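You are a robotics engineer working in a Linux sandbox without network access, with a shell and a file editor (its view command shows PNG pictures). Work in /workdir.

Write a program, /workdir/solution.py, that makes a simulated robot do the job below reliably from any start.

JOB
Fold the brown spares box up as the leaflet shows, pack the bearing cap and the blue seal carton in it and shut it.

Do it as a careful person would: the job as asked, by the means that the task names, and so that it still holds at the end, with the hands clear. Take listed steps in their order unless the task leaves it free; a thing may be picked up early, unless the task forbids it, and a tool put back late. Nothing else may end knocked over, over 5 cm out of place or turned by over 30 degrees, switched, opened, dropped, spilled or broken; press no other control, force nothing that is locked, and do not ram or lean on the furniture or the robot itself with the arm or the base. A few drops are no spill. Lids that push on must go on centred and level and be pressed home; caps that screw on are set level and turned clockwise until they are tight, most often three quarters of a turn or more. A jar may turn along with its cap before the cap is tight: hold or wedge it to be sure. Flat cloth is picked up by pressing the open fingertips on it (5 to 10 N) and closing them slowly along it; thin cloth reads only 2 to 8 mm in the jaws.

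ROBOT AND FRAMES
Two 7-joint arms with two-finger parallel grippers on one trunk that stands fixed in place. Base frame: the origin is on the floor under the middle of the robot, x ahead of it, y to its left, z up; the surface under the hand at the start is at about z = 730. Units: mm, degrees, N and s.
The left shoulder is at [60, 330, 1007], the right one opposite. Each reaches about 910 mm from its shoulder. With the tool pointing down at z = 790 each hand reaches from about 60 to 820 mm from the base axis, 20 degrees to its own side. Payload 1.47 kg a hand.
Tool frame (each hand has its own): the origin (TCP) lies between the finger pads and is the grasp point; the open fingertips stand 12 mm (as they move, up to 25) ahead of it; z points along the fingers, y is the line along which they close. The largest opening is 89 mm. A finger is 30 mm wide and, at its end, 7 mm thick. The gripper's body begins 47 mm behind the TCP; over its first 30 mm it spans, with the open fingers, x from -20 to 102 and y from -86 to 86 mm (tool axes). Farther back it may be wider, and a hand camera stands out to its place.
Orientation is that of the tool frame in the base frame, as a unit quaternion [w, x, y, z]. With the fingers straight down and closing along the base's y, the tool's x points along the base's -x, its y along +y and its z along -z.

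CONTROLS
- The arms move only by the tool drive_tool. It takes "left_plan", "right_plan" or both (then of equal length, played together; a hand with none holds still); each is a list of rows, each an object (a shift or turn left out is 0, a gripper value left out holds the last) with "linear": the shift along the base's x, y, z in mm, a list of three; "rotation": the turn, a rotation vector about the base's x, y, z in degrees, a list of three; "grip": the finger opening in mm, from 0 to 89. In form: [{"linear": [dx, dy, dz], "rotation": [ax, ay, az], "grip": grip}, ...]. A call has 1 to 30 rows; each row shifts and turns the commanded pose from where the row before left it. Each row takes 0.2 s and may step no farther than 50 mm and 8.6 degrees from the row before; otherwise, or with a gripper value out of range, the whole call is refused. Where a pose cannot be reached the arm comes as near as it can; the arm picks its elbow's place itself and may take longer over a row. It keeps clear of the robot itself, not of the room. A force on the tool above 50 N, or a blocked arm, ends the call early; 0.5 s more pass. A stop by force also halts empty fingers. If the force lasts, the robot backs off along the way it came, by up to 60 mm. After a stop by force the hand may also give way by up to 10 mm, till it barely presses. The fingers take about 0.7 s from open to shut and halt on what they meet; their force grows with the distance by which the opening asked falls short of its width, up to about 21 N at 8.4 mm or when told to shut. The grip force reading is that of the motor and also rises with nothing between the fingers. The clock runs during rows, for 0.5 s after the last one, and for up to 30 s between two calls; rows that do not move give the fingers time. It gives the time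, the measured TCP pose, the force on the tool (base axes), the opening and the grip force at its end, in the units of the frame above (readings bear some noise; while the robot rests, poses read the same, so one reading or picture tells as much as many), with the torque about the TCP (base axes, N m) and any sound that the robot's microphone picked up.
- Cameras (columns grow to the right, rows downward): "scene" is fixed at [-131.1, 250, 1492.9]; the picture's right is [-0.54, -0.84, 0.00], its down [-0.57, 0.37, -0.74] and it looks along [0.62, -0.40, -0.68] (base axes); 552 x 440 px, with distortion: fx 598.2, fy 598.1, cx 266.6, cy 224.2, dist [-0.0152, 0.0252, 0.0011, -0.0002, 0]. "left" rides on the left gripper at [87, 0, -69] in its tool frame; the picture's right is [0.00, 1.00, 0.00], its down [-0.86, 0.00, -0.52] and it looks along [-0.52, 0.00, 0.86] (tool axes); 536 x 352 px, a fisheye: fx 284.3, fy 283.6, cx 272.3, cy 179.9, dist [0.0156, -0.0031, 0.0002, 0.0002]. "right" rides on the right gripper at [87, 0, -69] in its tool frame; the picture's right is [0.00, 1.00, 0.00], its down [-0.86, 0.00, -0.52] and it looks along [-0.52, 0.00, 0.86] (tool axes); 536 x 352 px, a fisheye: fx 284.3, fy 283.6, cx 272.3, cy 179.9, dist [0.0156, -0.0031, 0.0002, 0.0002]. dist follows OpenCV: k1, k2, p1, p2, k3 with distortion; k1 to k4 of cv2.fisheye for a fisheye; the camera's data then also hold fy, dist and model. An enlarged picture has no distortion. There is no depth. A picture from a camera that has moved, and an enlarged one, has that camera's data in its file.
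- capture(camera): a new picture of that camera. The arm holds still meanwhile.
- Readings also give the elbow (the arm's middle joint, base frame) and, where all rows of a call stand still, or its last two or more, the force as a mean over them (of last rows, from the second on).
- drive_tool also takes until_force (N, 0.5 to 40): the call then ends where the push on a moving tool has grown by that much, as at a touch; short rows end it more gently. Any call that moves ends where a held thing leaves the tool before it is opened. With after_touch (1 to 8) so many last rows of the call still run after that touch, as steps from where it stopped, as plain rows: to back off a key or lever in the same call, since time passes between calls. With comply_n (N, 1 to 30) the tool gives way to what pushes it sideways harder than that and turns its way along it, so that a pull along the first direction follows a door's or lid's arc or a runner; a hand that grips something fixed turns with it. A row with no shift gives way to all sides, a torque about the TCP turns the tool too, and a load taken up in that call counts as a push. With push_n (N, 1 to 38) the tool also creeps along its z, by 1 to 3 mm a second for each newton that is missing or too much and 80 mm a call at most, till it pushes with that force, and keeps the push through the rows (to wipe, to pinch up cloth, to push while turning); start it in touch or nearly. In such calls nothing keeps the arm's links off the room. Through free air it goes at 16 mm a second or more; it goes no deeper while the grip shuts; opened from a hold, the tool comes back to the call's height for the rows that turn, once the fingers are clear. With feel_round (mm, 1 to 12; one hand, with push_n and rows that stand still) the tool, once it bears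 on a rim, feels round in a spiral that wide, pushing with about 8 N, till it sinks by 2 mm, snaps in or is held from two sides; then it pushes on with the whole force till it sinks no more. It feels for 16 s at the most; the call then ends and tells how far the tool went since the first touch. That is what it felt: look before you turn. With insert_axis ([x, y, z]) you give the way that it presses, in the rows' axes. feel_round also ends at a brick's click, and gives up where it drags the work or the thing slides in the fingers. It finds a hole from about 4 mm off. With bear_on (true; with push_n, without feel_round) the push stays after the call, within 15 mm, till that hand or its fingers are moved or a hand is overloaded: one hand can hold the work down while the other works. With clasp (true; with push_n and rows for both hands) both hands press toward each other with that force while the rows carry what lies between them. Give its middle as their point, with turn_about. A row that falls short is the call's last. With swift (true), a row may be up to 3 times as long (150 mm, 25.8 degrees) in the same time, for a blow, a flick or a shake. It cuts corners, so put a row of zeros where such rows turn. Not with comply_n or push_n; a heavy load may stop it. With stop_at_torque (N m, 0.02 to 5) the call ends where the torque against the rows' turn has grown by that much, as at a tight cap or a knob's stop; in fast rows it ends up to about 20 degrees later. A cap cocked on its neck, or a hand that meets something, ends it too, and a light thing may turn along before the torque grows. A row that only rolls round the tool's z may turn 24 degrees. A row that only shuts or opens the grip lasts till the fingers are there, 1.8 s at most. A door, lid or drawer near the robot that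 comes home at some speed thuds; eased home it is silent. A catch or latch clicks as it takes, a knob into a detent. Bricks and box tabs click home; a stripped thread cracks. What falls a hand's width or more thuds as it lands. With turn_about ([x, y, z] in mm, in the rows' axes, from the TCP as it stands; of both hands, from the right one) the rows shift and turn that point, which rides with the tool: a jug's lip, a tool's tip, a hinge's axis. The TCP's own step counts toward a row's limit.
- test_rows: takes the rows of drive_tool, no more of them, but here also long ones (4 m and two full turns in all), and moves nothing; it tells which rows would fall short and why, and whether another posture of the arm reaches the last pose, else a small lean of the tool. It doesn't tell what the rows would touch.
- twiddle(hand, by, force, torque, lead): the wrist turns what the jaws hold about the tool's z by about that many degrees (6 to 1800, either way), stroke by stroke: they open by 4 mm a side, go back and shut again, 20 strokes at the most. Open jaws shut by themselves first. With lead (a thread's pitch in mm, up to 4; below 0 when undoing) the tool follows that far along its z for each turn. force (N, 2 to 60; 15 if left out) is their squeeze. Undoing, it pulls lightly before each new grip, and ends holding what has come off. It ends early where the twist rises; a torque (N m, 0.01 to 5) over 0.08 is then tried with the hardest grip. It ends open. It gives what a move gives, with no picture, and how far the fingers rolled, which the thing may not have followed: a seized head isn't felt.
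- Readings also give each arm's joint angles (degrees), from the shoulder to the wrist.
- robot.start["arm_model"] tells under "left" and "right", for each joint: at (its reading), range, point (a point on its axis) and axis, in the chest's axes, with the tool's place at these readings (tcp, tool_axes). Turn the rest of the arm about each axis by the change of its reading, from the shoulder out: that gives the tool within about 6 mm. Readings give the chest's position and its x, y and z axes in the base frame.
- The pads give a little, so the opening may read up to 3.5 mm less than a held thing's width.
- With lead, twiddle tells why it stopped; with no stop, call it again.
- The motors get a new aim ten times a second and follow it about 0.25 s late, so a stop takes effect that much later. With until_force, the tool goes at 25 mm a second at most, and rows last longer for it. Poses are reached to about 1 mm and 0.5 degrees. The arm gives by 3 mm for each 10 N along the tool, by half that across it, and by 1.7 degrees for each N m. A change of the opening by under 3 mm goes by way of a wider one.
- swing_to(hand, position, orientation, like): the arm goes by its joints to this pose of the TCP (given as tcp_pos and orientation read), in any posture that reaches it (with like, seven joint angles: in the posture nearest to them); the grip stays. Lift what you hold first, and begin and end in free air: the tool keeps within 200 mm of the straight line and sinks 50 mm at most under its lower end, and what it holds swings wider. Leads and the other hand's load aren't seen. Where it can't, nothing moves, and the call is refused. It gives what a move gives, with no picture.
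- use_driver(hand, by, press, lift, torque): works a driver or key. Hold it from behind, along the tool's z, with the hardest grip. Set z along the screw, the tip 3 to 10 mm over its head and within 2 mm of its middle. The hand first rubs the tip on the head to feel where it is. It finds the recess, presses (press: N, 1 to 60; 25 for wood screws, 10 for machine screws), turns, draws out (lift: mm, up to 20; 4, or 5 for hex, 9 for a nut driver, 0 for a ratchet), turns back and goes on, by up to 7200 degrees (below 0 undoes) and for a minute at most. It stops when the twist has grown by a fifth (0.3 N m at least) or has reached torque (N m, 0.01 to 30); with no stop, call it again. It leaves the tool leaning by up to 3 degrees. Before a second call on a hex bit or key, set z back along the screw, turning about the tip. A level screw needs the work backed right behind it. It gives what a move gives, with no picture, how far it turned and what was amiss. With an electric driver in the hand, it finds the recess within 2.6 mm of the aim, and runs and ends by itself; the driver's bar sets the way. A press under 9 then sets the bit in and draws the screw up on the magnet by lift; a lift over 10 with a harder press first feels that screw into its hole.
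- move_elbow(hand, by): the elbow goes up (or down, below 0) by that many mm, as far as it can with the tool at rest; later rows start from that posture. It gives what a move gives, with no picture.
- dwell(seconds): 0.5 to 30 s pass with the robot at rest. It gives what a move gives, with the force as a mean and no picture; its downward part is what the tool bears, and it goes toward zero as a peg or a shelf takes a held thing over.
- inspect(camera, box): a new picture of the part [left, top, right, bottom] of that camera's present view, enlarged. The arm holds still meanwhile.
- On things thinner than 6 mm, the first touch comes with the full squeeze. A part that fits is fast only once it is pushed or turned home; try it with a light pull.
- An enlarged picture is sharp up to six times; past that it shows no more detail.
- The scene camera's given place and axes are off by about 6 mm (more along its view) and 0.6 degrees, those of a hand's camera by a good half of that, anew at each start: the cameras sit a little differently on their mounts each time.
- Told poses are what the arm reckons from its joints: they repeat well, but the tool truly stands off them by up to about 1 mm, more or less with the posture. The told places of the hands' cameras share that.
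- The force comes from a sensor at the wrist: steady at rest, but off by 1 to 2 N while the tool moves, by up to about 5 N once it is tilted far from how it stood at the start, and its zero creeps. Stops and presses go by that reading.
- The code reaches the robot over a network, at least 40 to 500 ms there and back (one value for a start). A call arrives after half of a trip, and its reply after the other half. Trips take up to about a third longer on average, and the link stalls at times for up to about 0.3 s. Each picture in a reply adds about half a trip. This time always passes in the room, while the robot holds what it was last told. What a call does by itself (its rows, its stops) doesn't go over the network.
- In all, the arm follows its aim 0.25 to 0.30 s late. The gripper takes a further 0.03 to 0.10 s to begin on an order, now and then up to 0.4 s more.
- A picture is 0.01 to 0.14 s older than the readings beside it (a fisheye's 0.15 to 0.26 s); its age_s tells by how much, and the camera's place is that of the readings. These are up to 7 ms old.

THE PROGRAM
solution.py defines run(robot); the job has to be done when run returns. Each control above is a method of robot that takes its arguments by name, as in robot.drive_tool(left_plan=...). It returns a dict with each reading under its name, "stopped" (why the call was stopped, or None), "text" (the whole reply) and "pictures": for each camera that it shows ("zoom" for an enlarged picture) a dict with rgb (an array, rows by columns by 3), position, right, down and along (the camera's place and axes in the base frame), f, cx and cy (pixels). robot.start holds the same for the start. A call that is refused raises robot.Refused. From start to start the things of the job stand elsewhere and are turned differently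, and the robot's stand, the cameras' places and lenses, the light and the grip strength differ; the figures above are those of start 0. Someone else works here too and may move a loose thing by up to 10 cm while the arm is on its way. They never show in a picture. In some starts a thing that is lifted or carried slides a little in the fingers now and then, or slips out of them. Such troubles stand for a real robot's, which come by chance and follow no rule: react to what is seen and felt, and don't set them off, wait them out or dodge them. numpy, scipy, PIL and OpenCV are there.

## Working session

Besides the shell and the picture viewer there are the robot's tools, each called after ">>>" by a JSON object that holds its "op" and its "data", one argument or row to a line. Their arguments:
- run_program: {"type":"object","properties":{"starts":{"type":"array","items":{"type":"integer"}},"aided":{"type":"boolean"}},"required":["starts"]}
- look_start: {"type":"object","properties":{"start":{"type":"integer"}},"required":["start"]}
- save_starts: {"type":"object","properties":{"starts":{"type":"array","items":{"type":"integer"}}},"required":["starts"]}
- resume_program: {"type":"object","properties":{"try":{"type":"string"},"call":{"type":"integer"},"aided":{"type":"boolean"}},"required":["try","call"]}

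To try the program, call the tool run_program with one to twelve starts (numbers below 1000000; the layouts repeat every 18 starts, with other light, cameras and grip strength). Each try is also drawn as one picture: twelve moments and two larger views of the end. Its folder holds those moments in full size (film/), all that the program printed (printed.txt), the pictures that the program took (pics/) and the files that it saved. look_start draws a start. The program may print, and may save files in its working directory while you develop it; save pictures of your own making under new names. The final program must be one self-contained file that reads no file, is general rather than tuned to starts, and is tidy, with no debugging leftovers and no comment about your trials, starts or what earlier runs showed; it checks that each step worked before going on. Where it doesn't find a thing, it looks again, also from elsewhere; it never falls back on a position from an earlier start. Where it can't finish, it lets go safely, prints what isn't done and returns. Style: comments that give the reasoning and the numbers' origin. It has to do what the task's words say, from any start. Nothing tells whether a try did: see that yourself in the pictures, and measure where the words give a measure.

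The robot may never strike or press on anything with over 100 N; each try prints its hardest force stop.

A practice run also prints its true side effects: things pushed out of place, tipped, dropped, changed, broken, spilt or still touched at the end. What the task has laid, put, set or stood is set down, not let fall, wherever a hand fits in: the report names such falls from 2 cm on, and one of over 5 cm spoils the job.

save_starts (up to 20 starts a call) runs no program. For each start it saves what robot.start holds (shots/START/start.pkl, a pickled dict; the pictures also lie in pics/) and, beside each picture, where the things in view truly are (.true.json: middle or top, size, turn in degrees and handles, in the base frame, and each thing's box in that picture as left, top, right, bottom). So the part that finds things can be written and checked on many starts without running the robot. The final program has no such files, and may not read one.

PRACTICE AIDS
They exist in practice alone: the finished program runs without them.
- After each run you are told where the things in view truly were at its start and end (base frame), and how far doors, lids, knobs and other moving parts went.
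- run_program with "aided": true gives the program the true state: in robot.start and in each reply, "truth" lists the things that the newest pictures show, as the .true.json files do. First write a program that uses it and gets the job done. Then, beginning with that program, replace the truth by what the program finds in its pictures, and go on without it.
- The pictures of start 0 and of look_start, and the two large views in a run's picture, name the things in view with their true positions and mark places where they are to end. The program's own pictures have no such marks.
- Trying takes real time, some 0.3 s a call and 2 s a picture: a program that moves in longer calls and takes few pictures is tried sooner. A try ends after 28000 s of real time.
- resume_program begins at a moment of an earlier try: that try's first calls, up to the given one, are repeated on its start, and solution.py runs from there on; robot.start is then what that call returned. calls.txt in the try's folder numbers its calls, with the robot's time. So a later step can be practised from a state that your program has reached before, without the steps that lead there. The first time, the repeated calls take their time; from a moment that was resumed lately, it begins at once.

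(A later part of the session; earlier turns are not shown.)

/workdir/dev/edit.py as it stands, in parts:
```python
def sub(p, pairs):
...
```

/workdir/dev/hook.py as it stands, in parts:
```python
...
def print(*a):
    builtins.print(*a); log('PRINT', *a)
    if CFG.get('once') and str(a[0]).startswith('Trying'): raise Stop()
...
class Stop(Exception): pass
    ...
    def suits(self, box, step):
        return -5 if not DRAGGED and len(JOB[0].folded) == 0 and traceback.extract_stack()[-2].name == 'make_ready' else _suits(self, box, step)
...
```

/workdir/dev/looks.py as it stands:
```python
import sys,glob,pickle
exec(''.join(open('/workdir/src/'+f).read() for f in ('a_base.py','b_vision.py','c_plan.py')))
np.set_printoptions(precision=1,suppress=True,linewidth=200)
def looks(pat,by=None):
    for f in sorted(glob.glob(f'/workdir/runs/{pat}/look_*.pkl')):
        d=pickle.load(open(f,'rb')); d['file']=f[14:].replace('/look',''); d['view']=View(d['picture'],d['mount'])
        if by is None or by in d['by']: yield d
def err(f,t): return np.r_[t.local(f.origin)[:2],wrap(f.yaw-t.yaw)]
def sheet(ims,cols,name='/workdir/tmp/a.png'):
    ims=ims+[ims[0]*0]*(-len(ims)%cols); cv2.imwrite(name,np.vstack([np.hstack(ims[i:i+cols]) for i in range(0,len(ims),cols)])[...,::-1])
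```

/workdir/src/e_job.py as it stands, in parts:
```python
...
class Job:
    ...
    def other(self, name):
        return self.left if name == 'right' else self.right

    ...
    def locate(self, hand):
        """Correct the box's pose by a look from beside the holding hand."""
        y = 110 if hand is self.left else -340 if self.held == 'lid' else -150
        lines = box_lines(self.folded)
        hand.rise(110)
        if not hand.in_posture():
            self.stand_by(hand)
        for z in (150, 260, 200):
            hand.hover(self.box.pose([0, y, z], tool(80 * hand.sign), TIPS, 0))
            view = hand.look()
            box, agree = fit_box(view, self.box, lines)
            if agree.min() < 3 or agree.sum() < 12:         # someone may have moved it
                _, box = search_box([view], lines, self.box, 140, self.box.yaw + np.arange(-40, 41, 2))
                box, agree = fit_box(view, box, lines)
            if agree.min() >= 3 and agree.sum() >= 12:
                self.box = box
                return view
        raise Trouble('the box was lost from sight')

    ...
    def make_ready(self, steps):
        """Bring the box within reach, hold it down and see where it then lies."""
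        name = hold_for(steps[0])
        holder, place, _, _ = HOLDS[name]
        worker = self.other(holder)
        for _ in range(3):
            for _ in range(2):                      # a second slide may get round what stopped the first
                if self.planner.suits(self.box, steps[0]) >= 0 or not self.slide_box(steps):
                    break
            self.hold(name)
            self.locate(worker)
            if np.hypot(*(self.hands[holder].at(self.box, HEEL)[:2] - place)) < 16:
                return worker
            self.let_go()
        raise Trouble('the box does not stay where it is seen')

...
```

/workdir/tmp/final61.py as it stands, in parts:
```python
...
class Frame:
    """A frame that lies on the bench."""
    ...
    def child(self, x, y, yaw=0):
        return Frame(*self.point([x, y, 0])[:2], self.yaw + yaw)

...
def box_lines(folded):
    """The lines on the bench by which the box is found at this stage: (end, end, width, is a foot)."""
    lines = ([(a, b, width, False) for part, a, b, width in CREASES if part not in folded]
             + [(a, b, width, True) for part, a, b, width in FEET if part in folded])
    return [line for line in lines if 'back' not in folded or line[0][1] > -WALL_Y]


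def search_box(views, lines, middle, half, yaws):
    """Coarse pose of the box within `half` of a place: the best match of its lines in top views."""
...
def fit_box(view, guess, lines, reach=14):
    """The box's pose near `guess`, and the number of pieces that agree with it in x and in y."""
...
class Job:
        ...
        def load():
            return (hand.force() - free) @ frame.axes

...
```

```bash
cd /workdir; cat dev/hook.py; ls dev; cat dev/t7.py; cat dev/t6.py
```

```text
# ======================= DEV HOOK (never in the final program) =======================
import os, pickle, builtins, traceback, time as _time
np.set_printoptions(precision=1, suppress=True, linewidth=250)
CFG = dict(CONFIG)
_log = open('log.txt', 'a'); _jl = open('joints.txt', 'a')
def log(*a): builtins.print(' '.join(' '.join(str(x) for x in a).split()), file=_log, flush=True)
def print(*a):
    builtins.print(*a); log('PRINT', *a)
    if CFG.get('once') and str(a[0]).startswith('Trying'): raise Stop()
TRUTH = {}; NCALL = [CFG.get('call', 0)]; JOB = []
SHORT={'left side':'Ls','right side':'Rs','left front ear':'LF','right front ear':'RF','left back ear':'LB','right back ear':'RB','front wall':'fw','wall top':'wt','inner wall':'iw','back wall':'bw','lid':'lid','left lid wing':'Lw','right lid wing':'Rw','lid flap':'fl'}
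def take(r):
    for t in r.get('truth') or []: TRUTH[t['name'].replace('brown spares box ', '')] = dict(t, n=NCALL[0])
def trueframe():
    if 'brown spares box' not in TRUTH: return None
    n = TRUTH['brown spares box']['n']; t = {k: v for k, v in TRUTH.items() if v['n'] == n}
    ref = {'right side': (-101.5, 0), 'left side': (101.5, 0), 'front wall': (0, 86.6), 'back wall': (0, -86.6)}
    if abs(t.get('back wall', {'now': 9})['now']) < 2:
        ref['lid'] = (0, -137.5)
        if abs(t.get('lid', {'now': 9})['now']) < 2: ref.update({'lid flap': (0, -300.6), 'left lid wing': (97, -219.2), 'right lid wing': (-97, -219.2)})
    A = np.array([(0, 0)] + [ref[k] for k in ref if k in t], float); Q = np.array([t['brown spares box']['centre'][:2]] + [t[k]['pivot'][:2] for k in ref if k in t], float)
    a = A - A.mean(0); q = Q - Q.mean(0)
    ang = np.degrees(np.arctan2((a[:, 0] * q[:, 1] - a[:, 1] * q[:, 0]).sum(), (a * q).sum())) if len(A) > 3 else wrap(t['brown spares box']['yaw'] + 180)
    return Frame(*(Q.mean(0) - about_z(ang)[:2, :2] @ A.mean(0)), ang)
def err(f, t=None):
    t = t or trueframe()
    return None if t is None or f is None else np.r_[t.local(f.origin)[:2], wrap(f.yaw - t.yaw)]
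LAST = {}
def angles(all=False):
    out = [(v, round(TRUTH[k]['now'])) for k, v in SHORT.items() if k in TRUTH]
    s = ' '.join(f"{v}={n}" for v, n in out if (abs(n) > 1.5 if all else abs(n - LAST.get(v, 0)) >= 1))
    LAST.update(out); return s
_call = Hand.call
def call(self, control, **a):
    try: r = _call(self, control, **a)
    except self.robot.Refused as e: log('REFUSED', control, str(e)[:200]); raise
    NCALL[0] += 1; take(r); job = JOB[0]; box = job.box or WORLD
    builtins.print(NCALL[0], control, self.name[0], np.round(r[self.name + '_joint angles']).astype(int) if self.name + '_joint angles' in r else '', file=_jl, flush=True)
    odd = {k: r[k] for k in r if 'reach' in k or 'short' in k or 'sound' in k or 'hear' in k or 'micro' in k}
    if control != 'capture' and (control != 'dwell' or a['seconds'] > .6):
        f = [x.name for x in traceback.extract_stack()[:-1] if x.name not in ('move', 'shift', 'call', 'wrapped')]
        o = job.left if self is job.right else job.right
        why = r['stopped'] and ('T' if 'as was asked' in r['stopped'] else 'STOP ' + r['stopped'][:90])
        log(f"{NCALL[0]} {r['clock']:.0f}s", '.'.join(f[-2:]), self.name[0], self.at(box, [0, 0, tip_z(self.opening())]), 'F', self.force() @ box.axes, f'g{self.opening()}',
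            'o', np.round(o.force() @ box.axes).astype(int), '|', angles(), '|', err(job.box), why or '', odd or '',
            np.round(r[self.name + '_joint angles']).astype(int) if any('reach' in k or 'short' in k for k in odd) else '')
    return r
Hand.call = call
_look = Hand.look; LOOKS = []
def look(self):
    v = _look(self); job = JOB[0]; t = trueframe()
    LOOKS.append(dict(call=NCALL[0], hand=self.name, picture=v.picture, mount=self.mount, true=t and list(t), guess=job.box and list(job.box), folded=list(job.folded), held=job.held,
                      truth={k: dict(x) for k, x in TRUTH.items()}, by=[x.name for x in traceback.extract_stack()[-4:-1]]))
    pickle.dump(LOOKS[-1], open(f'look_{NCALL[0]:04d}.pkl', 'wb'))
    return v
Hand.look = look
if CFG.get('truebox'):
    _fit = fit_box
    def fit_box(view, guess, lines, reach=14):
        if JOB[0].planner is None: return _fit(view, guess, lines, reach)
        if lines:
            f, n = _fit(view, guess, lines, reach); log('  fit', err(f), n)
        return trueframe(), np.array([20, 20])
_locate = Job.locate
def locate(self, hand, *a):
    v = _locate(self, hand, *a); log('  located', np.array(list(self.box)), 'err', err(self.box)); return v
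Job.locate = locate
_fi = find_item
def find_item(views, name, near=None):
    f = _fi(views, name, near); t = TRUTH.get('blue seal carton' if name == 'seal carton' else name)
    t = t and Item(*t['centre'][:2], t['yaw'], ITEMS[name][0]); e = t and err(f, t)
    if e is not None: P = 180 if name == 'bearing cap' else 90; e[2] = (e[2] + P / 2) % P - P / 2
    log('  item', name, f and np.array(list(f)), f and f.size, 'err', e)
    return t if CFG.get('trueitems') and t else f
find_item.__name__ = 'find_item'
class Stop(Exception): pass
def save(job, tag):
    b = job.planner.bench
    pickle.dump(dict(box=list(job.box), items={k: list(v) for k, v in job.items.items()}, folded=job.folded, packed=job.packed, held=job.held, edge=b.edge, distance=b.distance, truth=TRUTH,
                     hands={k: (h.mount, h.aim, h.bearing) for k, h in job.hands.items()}, readings={k: v for k, v in job.left.readings.items() if k != 'pictures'}), open(f'state_{NCALL[0]}.pkl', 'wb'))
    log('=====', tag, 'call', NCALL[0], np.array(list(job.box)), angles(True))
for _n in ('make_ready', 'pack_all', 'shut_lid'):
    def wrapped(self, *a, _f=getattr(Job, _n), _n=_n):
        save(self, (_n, a and a[0][0], a and round(self.planner.suits(self.box, a[0][0]))))
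        if CFG.get('stop') in (_n, a and a[0][0]): raise Stop()
        return _f(self, *a)
    setattr(Job, _n, wrapped)
_pack = Job.pack_all
def pack_all(self):
    if not CFG.get('nopack'): return _pack(self)
    self.let_go(); self.stand_by(self.right)
Job.pack_all = pack_all
_survey = Job.survey
def survey(self):
    if 'call' not in CFG:
        _survey(self); log('mounts', self.left.mount, self.right.mount, 'err', err(self.box), 'edge', self.planner.bench.edge * [1, 1000]); return
    s = pickle.load(open(f"/workdir/runs/{CFG['try']}/state_{CFG['call']}.pkl", 'rb'))
    self.box = Frame(*s['box']); self.items = {k: Item(*v, ITEMS[k][0]) for k, v in s['items'].items()}; self.folded, self.packed, self.held = s['folded'], s['packed'], s['held']
    b = Bench.__new__(Bench); b.edge, b.distance = s['edge'], s['distance']; self.planner = Planner(b, self.items); TRUTH.update(s['truth'])
    for k, h in self.hands.items(): h.mount, h.aim, h.bearing = s['hands'][k]
Job.survey = survey
_init = Job.__init__
def init(self, robot):
    if 'resume' in CFG and robot.start['clock'] > 0:
        st = lambda t: pickle.load(open(f"/workdir/runs/{t[0]}/state_{t[1]}.pkl", 'rb'))
        t = min(CFG['resume'], key=lambda t: abs(st(t)['readings']['clock'] - robot.start['clock']))
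        CFG['try'], CFG['call'] = t[:2]; NCALL[0] = t[1]
        if len(t) > 2: CFG.update(t[2])
    BENDS.update(CFG.get('bends', {}))
    if 'call' in CFG and 'left_tcp_pos' not in robot.start:
        robot.start.update(pickle.load(open(f"/workdir/runs/{CFG['try']}/state_{CFG['call']}.pkl", 'rb'))['readings'])
    if 'arm_model' not in robot.start: robot.start['arm_model'] = pickle.load(open('/workdir/shots/0/start.pkl', 'rb'))['arm_model']
    _init(self, robot); JOB.append(self); take(robot.start)
Job.__init__ = init
_run = run
def run(robot):
    try: _run(robot)
    except Stop: pass
    except Exception: log(traceback.format_exc()); raise
    log('END', angles(True))
if CFG.get('drag'):
    _suits, _slide = Planner.suits, Planner.slide; DRAGGED = []
    def suits(self, box, step):
        return -5 if not DRAGGED and len(JOB[0].folded) == 0 and traceback.extract_stack()[-2].name == 'make_ready' else _suits(self, box, step)
    def slide(self, box, folded, steps):
        if DRAGGED: return _slide(self, box, folded, steps)
        DRAGGED.append(1); here = np.array(list(box))
        P = np.array([here + [r * cosd(a), r * sind(a), 0] for r in (90, 70, 50, 30) for a in range(0, 360, 20)])
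        least = np.minimum(self._gaps(here[None], []) - 2, 8)
        ok = np.all([(self._gaps(here + t * (P - here), []) >= least).all(0) for t in np.linspace(.1, 1, 10)], 0) & (self.margin(P, needs_of(steps[0])) > 5)
        log('FORCED DRAG', here, P[ok][0]); return 'flat', Frame(*P[ok][0])
    Planner.suits, Planner.slide = suits, slide
__pycache__
edit.py
ends.py
geo0.py
grip.py
hook.py
lay.py
lg.sh
lib.py
log.sh
looks.py
maps.py
moved.py
ortho.py
prof.py
steps.py
steps_v1.py
t1.py
t10.py
t11.py
t12.py
t13.py
t14.py
t15.py
t16.py
t2.py
t3.py
t4.py
t5.py
t6.py
t7.py
t8.py
t9.py
exec(open('/workdir/dev/looks.py').read())
import time; rng=np.random.default_rng(0)
for pat in sys.argv[1:]:
  o=[]
  for d in looks(pat,'locate'):
    t=Frame(*d['true']); L=box_lines(d['folded']); v=d['view']; g=t.child(*rng.uniform(-70,70,2),rng.uniform(-20,20)); t0=time.time()
    sc,f=search_box([v],L,g,130,g.yaw+np.arange(-30,31,2)); f2,n=fit_box(v,f,L); e=err(f2,t)
    o.append(f"{len(d['folded'])}:"+('ok' if np.abs(e).max()<2.5 else f"{err(f,t)}{e}{n}"))
  print(pat,' '.join(o),round(time.time()-t0,1))
exec(open('/workdir/dev/looks.py').read())
import collections,time
res=collections.defaultdict(list); st=collections.defaultdict(list); rng=np.random.default_rng(0)
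for pat in sys.argv[1:]:
  for d in looks(pat,'locate'):
    if not d['true']: continue
    t=Frame(*d['true']); L=box_lines(d['folded']); v=d['view']
    for l in L:
        m=Sighting(v,t,[l],3).marks()
        if len(m[0]): res[(l[3],l[0],d['hand'])]+=list(mark_errors(v,m,t))
    f,n=fit_box(v,t.child(*rng.uniform(-8,8,2),rng.uniform(-2,2)),L)
    st[(len(d['folded']),d['hand'],d['held'])].append((d['file'],err(f,t),n))
for k in sorted(res): print(k,len(res[k]),np.round(np.median(res[k]),1),np.round(np.std(res[k]),1))
for k in sorted(st,key=str):
    E=np.array([e for _,e,_ in st[k]]); N=np.array([n for _,_,n in st[k]])
    print(k,len(E),'mean',E.mean(0),'max',np.abs(E).max(0),'n min',N.min(0),'med',np.median(N,0),[(f,e) for f,e,n in st[k] if np.abs(e).max()>2.5][:3])
```

```bash
cd /workdir && ls runs | tail -60; ls runs/063_start7 | head -40; cat runs/063_start7/log.txt | head -60; find runs -name 'look_*.pkl' | wc -l; nproc
```

```text
046_start13
047_start13
048_start13
048_start16
048_start2
048_start6
049_start6
050_start13
051_start16
052_start0
052_start13
052_start16
052_start6
053_start11
053_start14
053_start2
053_start8
054_start2
055_start2
056_start1
056_start15
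056_start17
056_start2
056_start3
056_start7
056_start8
056_start9
057_start7
058_start18
058_start22
058_start23
058_start24
058_start28
058_start29
058_start30
058_start34
059_start20
059_start24
059_start26
059_start28
060_start21
060_start29
060_start35
060_start42
061_start19
061_start25
061_start27
061_start31
061_start32
061_start33
061_start36
061_start38
061_start40
061_start41
061_start44
061_start60
062_start38
063_start17
063_start2
063_start7
calls.txt
film
film.png
joints.txt
log.txt
look_0005.pkl
look_0008.pkl
look_0011.pkl
look_0014.pkl
look_0018.pkl
look_0021.pkl
look_0027.pkl
look_0030.pkl
look_0034.pkl
look_0048.pkl
look_0058.pkl
look_0083.pkl
look_0110.pkl
look_0138.pkl
look_0163.pkl
look_0181.pkl
look_0205.pkl
look_0224.pkl
look_0252.pkl
look_0274.pkl
look_0302.pkl
pics
printed.txt
solution.py
state_128.pkl
state_153.pkl
state_195.pkl
state_214.pkl
state_242.pkl
state_263.pkl
state_292.pkl
state_30.pkl
state_72.pkl
state_99.pkl
1 5s survey.swing l [527.6 220.4 355.5] F [0.3 0.5 0.1] g88.8 o [0 0 0] | | None
2 8s survey.swing r [ 527.2 -219.5 355.8] F [ 0.4 -0.5 0.1] g88.8 o [0 1 0] | | None
3 9s survey.hover l [527.4 219.9 355.4] F [0.1 0.8 0.1] g88.8 o [0 0 0] | | None
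6 11s survey.hover r [ 527.9 -220.4 355.6] F [ 0.5 -0.2 0. ] g88.8 o [0 1 0] | | None
9 14s survey.hover l [413.6 220.3 344.4] F [ 0.1 0.5 -0.1] g0.0 o [0 0 0] | | None
12 17s survey.hover r [ 413.8 -220.7 344.4] F [ 0.5 -0.7 0.3] g0.0 o [0 1 0] | | None
15 35s stand_by.hover r [ -0.5 -339.8 229.5] F [0. 0.3 0.2] g0.0 o [0 1 0] | | [1. 3.4 0.5]
16 38s survey.hover l [-49.5 29.1 170.3] F [-0.1 -0.4 -0.4] g0.0 o [0 0 0] | | [1.1 3.3 0.5]
19 42s survey.hover l [ 0.2 99.5 171.1] F [ 0.3 -0.3 0. ] g0.0 o [0 0 0] | | [1.1 3.4 0.5]
22 45s stand_by.hover l [-19.5 224.1 230.1] F [-0.1 -0.2 -0.3] g0.0 o [0 0 0] | | [1.1 3.4 0.5]
23 47s stand_by.hover l [-58.5 217. 320.8] F [ 0.1 -0. -0.2] g0.0 o [0 0 0] | | [1.1 3.4 0.5]
24 51s stand_by.swing l [-59.2 218.6 319.4] F [-0.2 0.1 -0.2] g0.0 o [0 0 0] | | [1.1 3.4 0.5]
25 54s survey.hover r [ -49.9 -119.5 169.6] F [-0. -0.1 0.3] g0.0 o [0 0 0] | | [1.1 3.4 0.5]
28 58s survey.hover r [ 0.4 -190.1 169.5] F [ 0.1 -0.1 0.1] g0.0 o [0 0 0] | | [1.1 3.4 0.5]
item bearing cap [375.2 48. 19.9] (80, 24, 24) err [0.5 1.9 0.9]
item seal carton [413.4 159.6 -90. ] (45, 45, 22) err [ 0.6 1.4 -2. ]
mounts [ 0.4 -1.5 -0.6 0.2 -0.1 -0.2] [ 2.1 2.1 2.3 -0.2 0. 0.1] err [ 0.2 -0.2 -0.1] edge [227.7 0.7]
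===== ('make_ready', ('side', 1), 35) call 30 [ 474.6 -197.3 -43.6]
FORCED DRAG [ 474.6 -197.3 -43.6] [ 405.7 -255.2 -43.6]
31 64s stand_by.hover l [-19.7 226.3 231.2] F [-0.1 0.4 0. ] g0.0 o [0 0 0] | | [ 0.2 -0.2 -0.1]
32 65s locate.hover r [ -0.1 -149.3 149.4] F [ 0.1 -0.3 0.3] g0.0 o [0 0 0] | | [ 0.2 -0.2 -0.1]
located [ 474.9 -197.1 -43.6] err [ 0.3 0.2 -0.1]
35 69s make_ready.slide_box r [ 0.3 -65.2 9.5] F [-0.3 0.1 0.4] g0.0 o [0 0 0] | | [ 0.3 0.2 -0.1]
36 71s bear_down.touch r [ -0.3 -64.9 2.3] F [-0.3 -0.1 0.8] g0.0 o [0 0 0] | | [ 0.1 0. -0. ] T
37 73s slide_box.bear_down r [ -0.2 -64.8 2.2] F [-1.1 -0.1 6.3] g0.0 o [0 0 0] | | [ 0.1 0. -0. ]
38 74s slide_box.bear_down r [ -0.2 -64.8 2.1] F [-1.7 -1.2 9.6] g0.0 o [0 0 0] | | [ 0. -0.1 -0. ]
39 78s make_ready.slide_box r [ -9. -150.7 2.1] F [-0.6 4.5 8.6] g0.0 o [0 0 0] | | [ 1.3 28.1 -0. ]
40 79s slide_box.rise r [ -1.3 -65.3 22. ] F [-0.2 -0.2 0.3] g0.0 o [0 0 0] | | [ -9.3 -61.7 -0. ]
41 80s slide_box.rise r [ -1.4 -66.1 109.9] F [-0.1 -0.2 0.5] g0.0 o [0 0 0] | | [ -9.3 -61.7 -0. ]
42 81s stand_by.rise r [ -1.2 -65.7 129.6] F [-0.1 -0.2 0.2] g0.0 o [0 0 0] | | [ -9.3 -61.7 -0. ]
43 84s stand_by.hover r [ -0.3 -340.6 229.3] F [ 0.2 -0.2 0.3] g0.0 o [0 0 0] | | [ -8.6 -61.9 0.4]
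44 85s stand_by.hover r [ -0. -340.1 320. ] F [-0. -0.3 0.1] g0.0 o [0 0 0] | | [ -9.6 -61.7 -0.1]
45 89s stand_by.swing r [ 0.1 -340.5 320. ] F [-0.1 -0.1 0.3] g0.0 o [0 0 0] | | [ -9.6 -61.7 -0.1]
46 91s locate.hover r [ -0.3 -149.6 150.1] F [-0. -0.4 0.5] g0.0 o [0 0 0] | | [ -9.2 -61.8 -0. ]
located [ 414.5 -260.2 -43.6] err [ 0.7 -59.4 -0.1]
49 94s stand_by.hover r [ -0.2 -339.9 229.1] F [-0.1 0.1 0.4] g0.0 o [0 0 0] | | [ 1.2 -59.5 0.4]
50 97s hold.hover l [ 0.4 40.8 116.2] F [0.3 0.3 0. ] g0.0 o [0 0 0] | | [ 0.6 -59.4 -0.1]
51 98s make_ready.hold l [ 0.2 40.7 15.6] F [ 0.2 -0.1 0. ] g0.0 o [0 0 0] | | [ 0.6 -59.4 -0.1]
52 100s bear_down.touch l [ 0.4 40.9 8.7] F [0.3 0.3 1.1] g0.0 o [0 0 1] | | [ 0.2 -59.4 -0.1] T
53 102s hold.bear_down l [ 1.3 40.5 8.1] F [-4.8 1.7 13.6] g0.0 o [0 0 0] | | [ -0.5 -59.2 -0.1]
54 104s hold.bear_down l [ 1.2 40.5 7.8] F [-6.7 2.1 28.3] g0.0 o [0 0 0] | | [ -0.5 -59.1 -0.1]
55 106s hold.bear_down l [ 1.2 40.5 7.7] F [ 0.1 -0.4 28.8] g0.0 o [0 0 0] | | [ -0.5 -59.1 -0.1]
56 108s locate.hover r [ -1. -150.4 149.3] F [-0. -0.1 0.5] g0.0 o [ 0 -1 29] | | [ -0.6 -59.2 -0.1]
located [ 415. -261.3 -43.7] err [ 0.5 -59.6 -0.2]
59 111s scoop.swing r [107.1 -48. 106. ] F [-0.3 0. 0.6] g0.0 o [ 0 -1 29] | | [ 0.6 -59.7 -0.1]
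60 113s swing.grip r [107.7 -47.9 113.1] F [-0. -0.3 0.4] g75.2 o [ 0 0 29] | | [ 0.6 -59.7 -0.1]
61 114s fold_panel.scoop r [107.8 -48.6 11.8] F [-0.1 -0.1 0.5] g75.2 o [ 0 0 29] | | [ 0.6 -59.7 -0.1]
62 116s scoop.touch r [108.1 -48.8 6.4] F [-0.3 -0.3 0.7] g75.2 o [ 0 0 29] | | [ 0.6 -59.7 -0.1] T
63 117s fold_panel.scoop r [123. -47.6 7.3] F [-0. -0.1 0.3] g75.2 o [ 0 0 29] | | [ 0.6 -59.7 -0.1]
64 119s scoop.touch r [123.1 -47.8 3.7] F [-0.1 0.2 0.6] g75.2 o [ 0 0 29] | | [ 0.6 -59.7 -0.1] T
65 121s fold_panel.scoop r [112.3 -47.4 3.5] F [5.1 0.6 0.5] g76.6 o [ 0 0 29] | | [ 0.6 -59.7 -0.1]
66 122s fold_panel.scoop r [111.8 -47.3 3.8] F [8.3 0.5 0.2] g76.9 o [-1 0 29] | Ls=1 | [ 0.6 -59.7 -0.1]
67 127s fold_panel.scoop r [103.2 -42.4 40.9] F [7.4 2.4 0.4] g76.9 o [-2 0 29] | Ls=24 LB=30 | [ 1.5 -59.3 0.1]
68 131s fold.fold_panel r [ 75.1 -43.2 49.9] F [ 1.7 -2.2 7.6] g41.2 o [-1 0 3] | Ls=79 LB=25 | [ 1.6 -60.1 -0. ] STOP stopped in row 16 (right hand): the force on the tool passed its limit at 67 N (the readin
PRINT Trying again: the right arm was stopped in row 16 (right hand): the force on the tool passed its limit at 67 N (the readings are from after the stop); the commanded pose is now the measured one
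69 133s get_clear.grip r [ 75.2 -43. 53.7] F [-0.1 -0.1 0.4] g56.8 o [0 0 3] | Ls=47 LB=13 | [ 1.7 -60. -0. ]
70 134s get_clear.rise r [ 72.7 -42.7 130.9] F [-0.3 0. 0.8] g56.8 o [1 0 2] | | [ 1.6 -60.1 -0. ]
71 135s get_clear.rise l [-0.3 41.9 28.7] F [ 0.1 0.1 -0.2] g0.0 o [0 0 0] | | [ 1.6 -60.1 -0. ]
72 137s get_clear.rise l [ -0.5 41.5 129.8] F [ 0.2 0.1 -0.2] g0.0 o [0 0 0] | | [ 1.6 -60.1 -0. ]
===== ('make_ready', ('side', 1), 15) call 72 [ 415. -261.3 -43.7] Ls=47 LB=13
1006
2
```

```bash
cd /workdir && cp -r src tmp/src_exp063 && cp src_ok060/*.py src/ && ./build.sh && cmp solution.py tmp/final61.py && cat dev/looks.py && cat build.sh && cat > dev/t17.py <<'E'
exec(open('/workdir/dev/looks.py').read())
import time, collections, pickle
rng=np.random.default_rng(int(sys.argv[1]))
rows=[]
def good(n): return n.min()>=3 and n.sum()>=12
for pat in sys.argv[2:]:
  for d in looks(pat,'locate'):
    if not d['true']: continue
    t=Frame(*d['true']); L=box_lines(d['folded']); v=d['view']
    f0,n0=fit_box(v,t,L)
    # aliases near the lattice
    al=[]
    for dx,dy in [(0,y) for y in (-100,-80,-58,-40,-25,25,40,58,80,100)]+[(x,0) for x in (-100,-75,-50,-25,25,50,75,100)]:
        f,n=fit_box(v,t.child(dx,dy),L); e=err(f,t)
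        if np.abs(e).max()>4: al.append((n.sum(),good(n),dx,dy))
    g=t.child(*rng.uniform(-70,70,2),rng.uniform(-20,20)); t0=time.time()
    _,fs=search_box([v],L,g,140,g.yaw+np.arange(-40,41,2)); dt=time.time()-t0
    fs,ns=fit_box(v,fs,L)
    rows.append(dict(file=d['file'],k=len(d['folded']),hand=d['hand'],n0=n0,e0=err(f0,t),al=al,ns=ns,es=err(fs,t),dt=dt))
pickle.dump(rows,open(f'/workdir/tmp/t17_{sys.argv[1]}.pkl','wb'))
E
(timeout 560 python3 dev/t17.py 0 '056_start1' '056_start2' '056_start3' '056_start7' '060_start21' '060_start29' > tmp/t17a.txt 2>&1 &) ; timeout 560 python3 dev/t17.py 1 '056_start8' '056_start9' '056_start15' '056_start17' '060_start35' '060_start42' '059_start24' > tmp/t17b.txt 2>&1; tail tmp/t17a.txt tmp/t17b.txt; ls -la tmp/t17*
```

```text
1492 solution.py
import sys,glob,pickle
exec(''.join(open('/workdir/src/'+f).read() for f in ('a_base.py','b_vision.py','c_plan.py')))
np.set_printoptions(precision=1,suppress=True,linewidth=200)
def looks(pat,by=None):
    for f in sorted(glob.glob(f'/workdir/runs/{pat}/look_*.pkl')):
        d=pickle.load(open(f,'rb')); d['file']=f[14:].replace('/look',''); d['view']=View(d['picture'],d['mount'])
        if by is None or by in d['by']: yield d
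def err(f,t): return np.r_[t.local(f.origin)[:2],wrap(f.yaw-t.yaw)]
def sheet(ims,cols,name='/workdir/tmp/a.png'):
    ims=ims+[ims[0]*0]*(-len(ims)%cols); cv2.imwrite(name,np.vstack([np.hstack(ims[i:i+cols]) for i in range(0,len(ims),cols)])[...,::-1])
#!/bin/bash
# usage: build.sh            -> final program;  build.sh "dict(truebox=1)" -> with the dev hook
cd /workdir
cat src/a_base.py src/b_vision.py src/c_plan.py src/d_arm.py src/e_job.py > solution.py
if [ -n "$1" ]; then sed "s|dict(CONFIG)|$1|" dev/hook.py >> solution.py; fi
python3 -m py_compile solution.py && wc -l solution.py
==> tmp/t17a.txt <==

==> tmp/t17b.txt <==
-rw-r--r-- 1 agent agent 68398 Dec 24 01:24 tmp/t17_0.pkl
-rw-r--r-- 1 agent agent 80563 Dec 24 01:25 tmp/t17_1.pkl
-rw-r--r-- 1 agent agent     0 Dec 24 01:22 tmp/t17a.txt
-rw-r--r-- 1 agent agent     0 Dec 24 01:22 tmp/t17b.txt
```

```bash
cd /workdir && cmp solution.py tmp/final61.py && echo same && cat > dev/t17s.py <<'E'
import pickle,numpy as np,collections
np.set_printoptions(precision=1,suppress=True,linewidth=200)
R=sum((pickle.load(open(f'/workdir/tmp/t17_{k}.pkl','rb')) for k in (0,1)),[])
print(len(R),'looks; search time',np.mean([r['dt'] for r in R]))
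G=collections.defaultdict(list)
for r in R: G[r['k'],r['hand']].append(r)
for k in sorted(G):
    g=G[k]
    n0=np.array([r['n0'].sum() for r in g]); best=np.array([max([a[0] for a in r['al']] or [0]) for r in g])
    acc=collections.Counter((a[2],a[3]) for r in g for a in r['al'] if a[1])
    bad=[(r['file'],r['es'],r['ns'],r['n0']) for r in g if np.abs(r['es']).max()>3]
    print(k,len(g),'true min/med',n0.min(),np.median(n0),'alias max',best.max(),'min gap',(n0-best).min(),'max ratio %.2f'%(best/n0).max(),'accepted aliases',dict(acc),'search wrong',bad)
E
python3 dev/t17s.py
```

```text
same
187 looks; search time 0.773455781732651
(0, 'right') 13 true min/med 43.0 45.0 alias max 24.0 min gap 20.0 max ratio 0.53 accepted aliases {(0, -58): 13, (0, -40): 13, (0, 40): 13, (0, 58): 13, (50, 0): 4, (75, 0): 5, (100, 0): 2, (-100, 0): 4, (-75, 0): 4} search wrong []
(1, 'right') 24 true min/med 39.0 41.0 alias max 26.0 min gap 15.0 max ratio 0.63 accepted aliases {(0, -58): 24, (0, -40): 24, (0, 40): 24, (0, 58): 24, (-75, 0): 13, (50, 0): 2, (75, 0): 3, (100, 0): 3, (-100, 0): 14, (-50, 0): 9, (25, 0): 10} search wrong []
(2, 'right') 14 true min/med 37.0 38.0 alias max 26.0 min gap 11.0 max ratio 0.70 accepted aliases {(0, -58): 14, (0, -40): 14, (0, 40): 14, (0, 58): 14, (-75, 0): 5, (75, 0): 2, (100, 0): 7, (-100, 0): 7, (-50, 0): 4, (25, 0): 5, (50, 0): 1} search wrong []
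(3, 'left') 13 true min/med 21.0 28.0 alias max 20.0 min gap 5.0 max ratio 0.77 accepted aliases {(0, -58): 9, (0, -40): 11, (0, 40): 12, (0, 58): 12, (-25, 0): 2, (25, 0): 7} search wrong []
(3, 'right') 4 true min/med 28.0 32.5 alias max 20.0 min gap 11.0 max ratio 0.61 accepted aliases {(0, -58): 3, (0, -40): 4, (0, 40): 4, (0, 58): 3, (25, 0): 3} search wrong []
(4, 'left') 13 true min/med 20.0 26.0 alias max 18.0 min gap 4.0 max ratio 0.82 accepted aliases {(0, -80): 6, (0, -58): 11, (0, 40): 9, (0, 58): 8, (-25, 0): 2, (0, -40): 1, (25, 0): 6} search wrong []
(4, 'right') 2 true min/med 30.0 30.0 alias max 22.0 min gap 8.0 max ratio 0.73 accepted aliases {(0, -58): 2, (0, -40): 2, (0, 40): 2, (0, 58): 1, (25, 0): 1} search wrong []
(5, 'right') 15 true min/med 23.0 25.0 alias max 19.0 min gap 6.0 max ratio 0.76 accepted aliases {(0, -58): 15, (0, -40): 15, (0, 40): 2, (0, 58): 2, (25, 0): 2, (50, 0): 2, (75, 0): 1, (100, 0): 1, (-25, 0): 1} search wrong []
(6, 'right') 16 true min/med 16.0 19.0 alias max 20.0 min gap 0.0 max ratio 1.00 accepted aliases {(75, 0): 1, (0, -58): 3, (0, -40): 3, (0, 40): 3, (0, 58): 5, (25, 0): 1} search wrong []
(7, 'right') 16 true min/med 16.0 19.0 alias max 18.0 min gap 2.0 max ratio 0.88 accepted aliases {(0, -58): 3, (0, -40): 3, (0, 40): 1, (0, 58): 2, (25, 0): 4} search wrong []
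(8, 'right') 14 true min/med 22.0 25.5 alias max 20.0 min gap 4.0 max ratio 0.83 accepted aliases {(0, -58): 8, (0, -40): 9, (0, 40): 12, (0, 58): 11, (25, 0): 10, (-25, 0): 2} search wrong []
(9, 'left') 43 true min/med 13.0 16.0 alias max 14.0 min gap 2.0 max ratio 0.86 accepted aliases {(0, -40): 7, (0, -25): 4, (25, 0): 5, (0, -58): 2} search wrong []
```

```bash
cd /workdir && cat dev/moved.py; cat dev/edit.py; for d in runs/05[2-9]_* runs/06[01]_*; do grep -H "Trying\|Not fin" $d/printed.txt | cut -c1-170; done; cat runs/061_start25/printed.txt | cut -c1-400 | tail -20
```

```text
import pickle,glob,sys
import numpy as np
for r in sorted(sum([glob.glob(f'/workdir/runs/{a}*') for a in sys.argv[1:]],[])):
    last={}; out=[]
    for f in sorted(glob.glob(r+'/look_*.pkl')):
        L=pickle.load(open(f,'rb'))
        for k,t in L['truth'].items():
            if not any(w in k for w in ('leaflet','caddy','stock','vice','mat')): continue
            v=(t['centre'],t['yaw'],t['n'])
            if k in last and last[k][:2]!=v[:2]: out.append((k,last[k],v))
            last[k]=v
    print(r.split('/')[-1],out)
def sub(p, pairs):
    s=open(p).read()
    for a,b in pairs:
        if isinstance(a,tuple):
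            i=s.index(a[0]); j=s.index(a[1],i); s=s[:i]+b+s[j:]
        else:
            assert s.count(a)==1,(a,s.count(a)); s=s.replace(a,b)
    open(p,'w').write(s)
runs/052_start0/printed.txt:Trying again: the right arm was stopped in row 1 (left hand): the force on the tool passed its limit at 50 N (the readings are from after the 
runs/052_start0/printed.txt:Trying again: a finger came down on the bearing cap
runs/052_start16/printed.txt:Trying again: the bearing cap is not between the fingers
runs/052_start16/printed.txt:Trying again: an item slipped out of the fingers
runs/053_start11/printed.txt:Trying again: the right arm was stopped in row 1 (left hand): the force on the tool passed its limit at 50 N (the readings are from after the
runs/053_start2/printed.txt:Trying again: the front wall is not locked
runs/053_start2/printed.txt:Trying again: the inner wall is not under the fingers
runs/053_start2/printed.txt:Trying again: the panel is in the way of the fingers
runs/053_start2/printed.txt:Trying again: the panel is in the way of the fingers
runs/053_start2/printed.txt:Trying again: the panel is in the way of the fingers
runs/053_start2/printed.txt:Not finished: the panel is in the way of the fingers.  Folded: [('side', -1), ('side', 1), ('ears', -1), ('ears', 1)]; packed: []; the lid is 
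runs/053_start8/printed.txt:Trying again: there is nothing under the holding hand
runs/053_start8/printed.txt:Trying again: there is nothing under the holding hand
runs/053_start8/printed.txt:Trying again: there is nothing under the holding hand
runs/053_start8/printed.txt:Trying again: there is nothing under the holding hand
runs/053_start8/printed.txt:Trying again: there is nothing under the holding hand
runs/053_start8/printed.txt:Not finished: there is nothing under the holding hand.  Folded: [('side', 1), ('side', -1), ('ears', -1), ('ears', 1), 'front', 'flap', ('wing
runs/054_start2/printed.txt:Trying again: the front wall is not locked
runs/054_start2/printed.txt:Trying again: the box does not stay where it is seen
runs/054_start2/printed.txt:Trying again: the inner wall is not under the fingers
runs/054_start2/printed.txt:Trying again: the panel is in the way of the fingers
runs/054_start2/printed.txt:Trying again: the panel did not come up
runs/054_start2/printed.txt:Not finished: the inner wall is not under the fingers.  Folded: [('side', -1), ('side', 1), ('ears', -1), ('ears', 1)]; packed: []; the lid is
runs/056_start1/printed.txt:Trying again: an item slipped out of the fingers
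runs/056_start15/printed.txt:Trying again: the bearing cap is not between the fingers
runs/056_start7/printed.txt:Trying again: the left arm was stopped in row 5 (left hand): the force on the tool passed its limit at 50 N (the readings are from after the s
runs/056_start7/printed.txt:Trying again: the right arm was stopped in row 1 (left hand): the force on the tool passed its limit at 50 N (the readings are from after the 
runs/056_start7/printed.txt:Trying again: the bearing cap is not between the fingers
runs/056_start7/printed.txt:Trying again: the fingers met something on their way down to the bearing cap
runs/056_start8/printed.txt:Trying again: the left arm was stopped in row 5 (left hand): the force on the tool passed its limit at 50 N (the readings are from after the s
runs/057_start7/printed.txt:Trying again: the bearing cap is not between the fingers
runs/058_start23/printed.txt:Trying again: the ear was not felt
runs/059_start24/printed.txt:Trying again: the right arm was stopped in row 18 (right hand): the arm was blocked (arm near the robot's body); the commanded pose is now th
runs/059_start24/printed.txt:Trying again: the panel slid off the finger
runs/061_start25/printed.txt:Trying again: the bearing cap is not between the fingers
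runs/061_start38/printed.txt:Trying again: the right arm was stopped in row 10 (left hand): the force on the tool passed its limit at 50 N (the readings are from after th
runs/061_start40/printed.txt:Trying again: the bearing cap is not between the fingers
Trying again: the bearing cap is not between the fingers
The box is folded, packed and shut.
```

```bash
cd /workdir && cp tmp/src_exp063/*.py src/ && python3 - <<'E'
exec(open('dev/edit.py').read())
sub('src/e_job.py',[
("""            box, agree = fit_box(view, self.box, lines)
            if agree.min() < 3 or agree.sum() < 12:         # someone may have moved it
                _, box = search_box([view], lines, self.box, 140, self.box.yaw + np.arange(-40, 41, 2))
                box, agree = fit_box(view, box, lines)
""","""            # Someone may have moved it, and then one crease can pass for the next: so search widely too.
            _, found = search_box([view], lines, self.box, 140, self.box.yaw + np.arange(-40, 41, 2))
            fits = [fit_box(view, guess, lines) for guess in (self.box, found)]
            box, agree = max(fits, key=lambda fit: fit[1].sum())
"""),
("""        worker = self.other(holder)
        for _ in range(3):
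""","""        worker = self.other(holder)
        least = 0 if self.folded else -8            # the flat blank drags badly: rather use half the reserve of reach
        for _ in range(3):
"""),
("self.planner.suits(self.box, steps[0]) >= 0 or not","self.planner.suits(self.box, steps[0]) >= least or not"),
])
sub('dev/hook.py',[("return -5 if not DRAGGED","return -15 if not DRAGGED")])
E
sed -n 140,198p src/e_job.py; awk 'length>120' src/*.py
cat > dev/t18.py <<'E'
exec(open('/workdir/dev/looks.py').read())
rng=np.random.default_rng(int(sys.argv[1])); N=bad=lost=0
for pat in sys.argv[2:]:
  for d in looks(pat,'locate'):
    if not d['true']: continue
    t=Frame(*d['true']); L=box_lines(d['folded']); v=d['view']
    for g in (Frame(*d['guess']), t.child(rng.uniform(-10,10),rng.choice([-1,1])*rng.uniform(40,65),rng.uniform(-2,2))):
        _,found=search_box([v],L,g,140,g.yaw+np.arange(-40,41,2))
        box,agree=max([fit_box(v,q,L) for q in (g,found)],key=lambda f:f[1].sum()); N+=1
        if not(agree.min()>=3 and agree.sum()>=12): lost+=1; print('lost',d['file'],len(d['folded']),err(g,t),err(box,t),agree,flush=True)
        elif np.abs(err(box,t)).max()>3: bad+=1; print('BAD',d['file'],len(d['folded']),err(g,t),err(box,t),agree,flush=True)
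print(N,'bad',bad,'lost',lost)
E
(timeout 560 python3 dev/t18.py 0 '056_*' '063_start7' > tmp/t18a.txt 2>&1 &) ; timeout 560 python3 dev/t18.py 1 '060_*' '059_*' '052_*' > tmp/t18b.txt 2>&1; sleep 20; tail -20 tmp/t18a.txt tmp/t18b.txt
```

```text
            hand.move([above, near], step=25)
            hand.bear_down(force)
            self.held = name

    def slide_box(self, steps):
        """Slide the box to where the next steps have reach and room.  False if there is no such place."""
        plan = self.planner.slide(self.box, self.folded, steps)
        if plan is None:
            return False
        handle, goal = plan
        name, (x, y, low), camera = HANDLES[handle]
        hand, other = self.hands[name], self.other(name)
        self.let_go()
        self.stand_by(other, max(self.box, goal, key=lambda frame: frame.y * other.sign))
        self.locate(hand)
        start, end = np.array(list(self.box)), np.array(list(goal))

        def at(t, z, grip):
            return Frame(*(start + t * (end - start))).pose([x, y, z], tool(camera), TIPS, grip)

        if handle == 'flat':                        # the fingertips grip the card better than the bench does
            hand.move([at(0, 110, 0), at(0, low, 0)], step=30)
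            hand.bear_down(10)
            hand.aim = hand.pose()
            hand.shift(goal.origin - self.box.origin, step=8, push_n=10, insert_axis=[0, 0, -1])
        else:
            hand.move([at(0, 110, 44), at(0, low, 44)], step=30)
            if not 1 < hand.grip(0) < 12:
                raise Trouble('the wall is not between the fingers')
            hand.move([at(t, low, 0) for t in np.linspace(0.1, 1, 10)], step=15)
            hand.grip(44)
        self.box = goal
        hand.rise(110)
        if handle == 'flat':                        # it may have lagged behind
            self.locate(hand)
        return True

    def make_ready(self, steps):
        """Bring the box within reach, hold it down and see where it then lies."""
        name = hold_for(steps[0])
        holder, place, _, _ = HOLDS[name]
        worker = self.other(holder)
        least = 0 if self.folded else -8            # the flat blank drags badly: rather use half the reserve of reach
        for _ in range(3):
            for _ in range(2):                      # a second slide may get round what stopped the first
                if self.planner.suits(self.box, steps[0]) >= least or not self.slide_box(steps):
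                    break
            self.hold(name)
            self.locate(worker)
            if np.hypot(*(self.hands[holder].at(self.box, HEEL)[:2] - place)) < 16:
                return worker
            self.let_go()
        raise Trouble('the box does not stay where it is seen')

    # ----- folding ----------------------------------------------------------------------------
    def scoop(self, panel, radius, attempt, chain=False):
        """Get a flat panel's edge onto the outer finger's pad and raise it by 40 degrees.

        The finger is too thick to go under the card.  So one corner of the pad is pressed againsttail: option used in invalid context -- 2
```

```bash
cd /workdir && sleep 30; cat tmp/t18a.txt; echo; cat tmp/t18b.txt; pgrep -f t18.py
```

```text
258 bad 0 lost 0

lost 052_start0_0336.pkl 9 [-6.8 58.  -0.4] [-1.3  1.1  0.1] [7. 4.]
lost 052_start6_0215.pkl 6 [-0.9 -0.3 -0.1] [-0.3  0.3 -0. ] [12.  2.]
358 bad 0 lost 2
```

```bash
cd /workdir && python3 - <<'E'
exec(open('dev/edit.py').read())
sub('src/e_job.py',[("# the fingertips grip the card better than the bench does","# there is nothing to pinch yet: drag it by friction"),
("# it may have lagged behind","# the fingertips slip on it, so it lags behind")])
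E
./build.sh "dict(drag=1, stop=('ears',-1))"
```

```text
1647 solution.py
```

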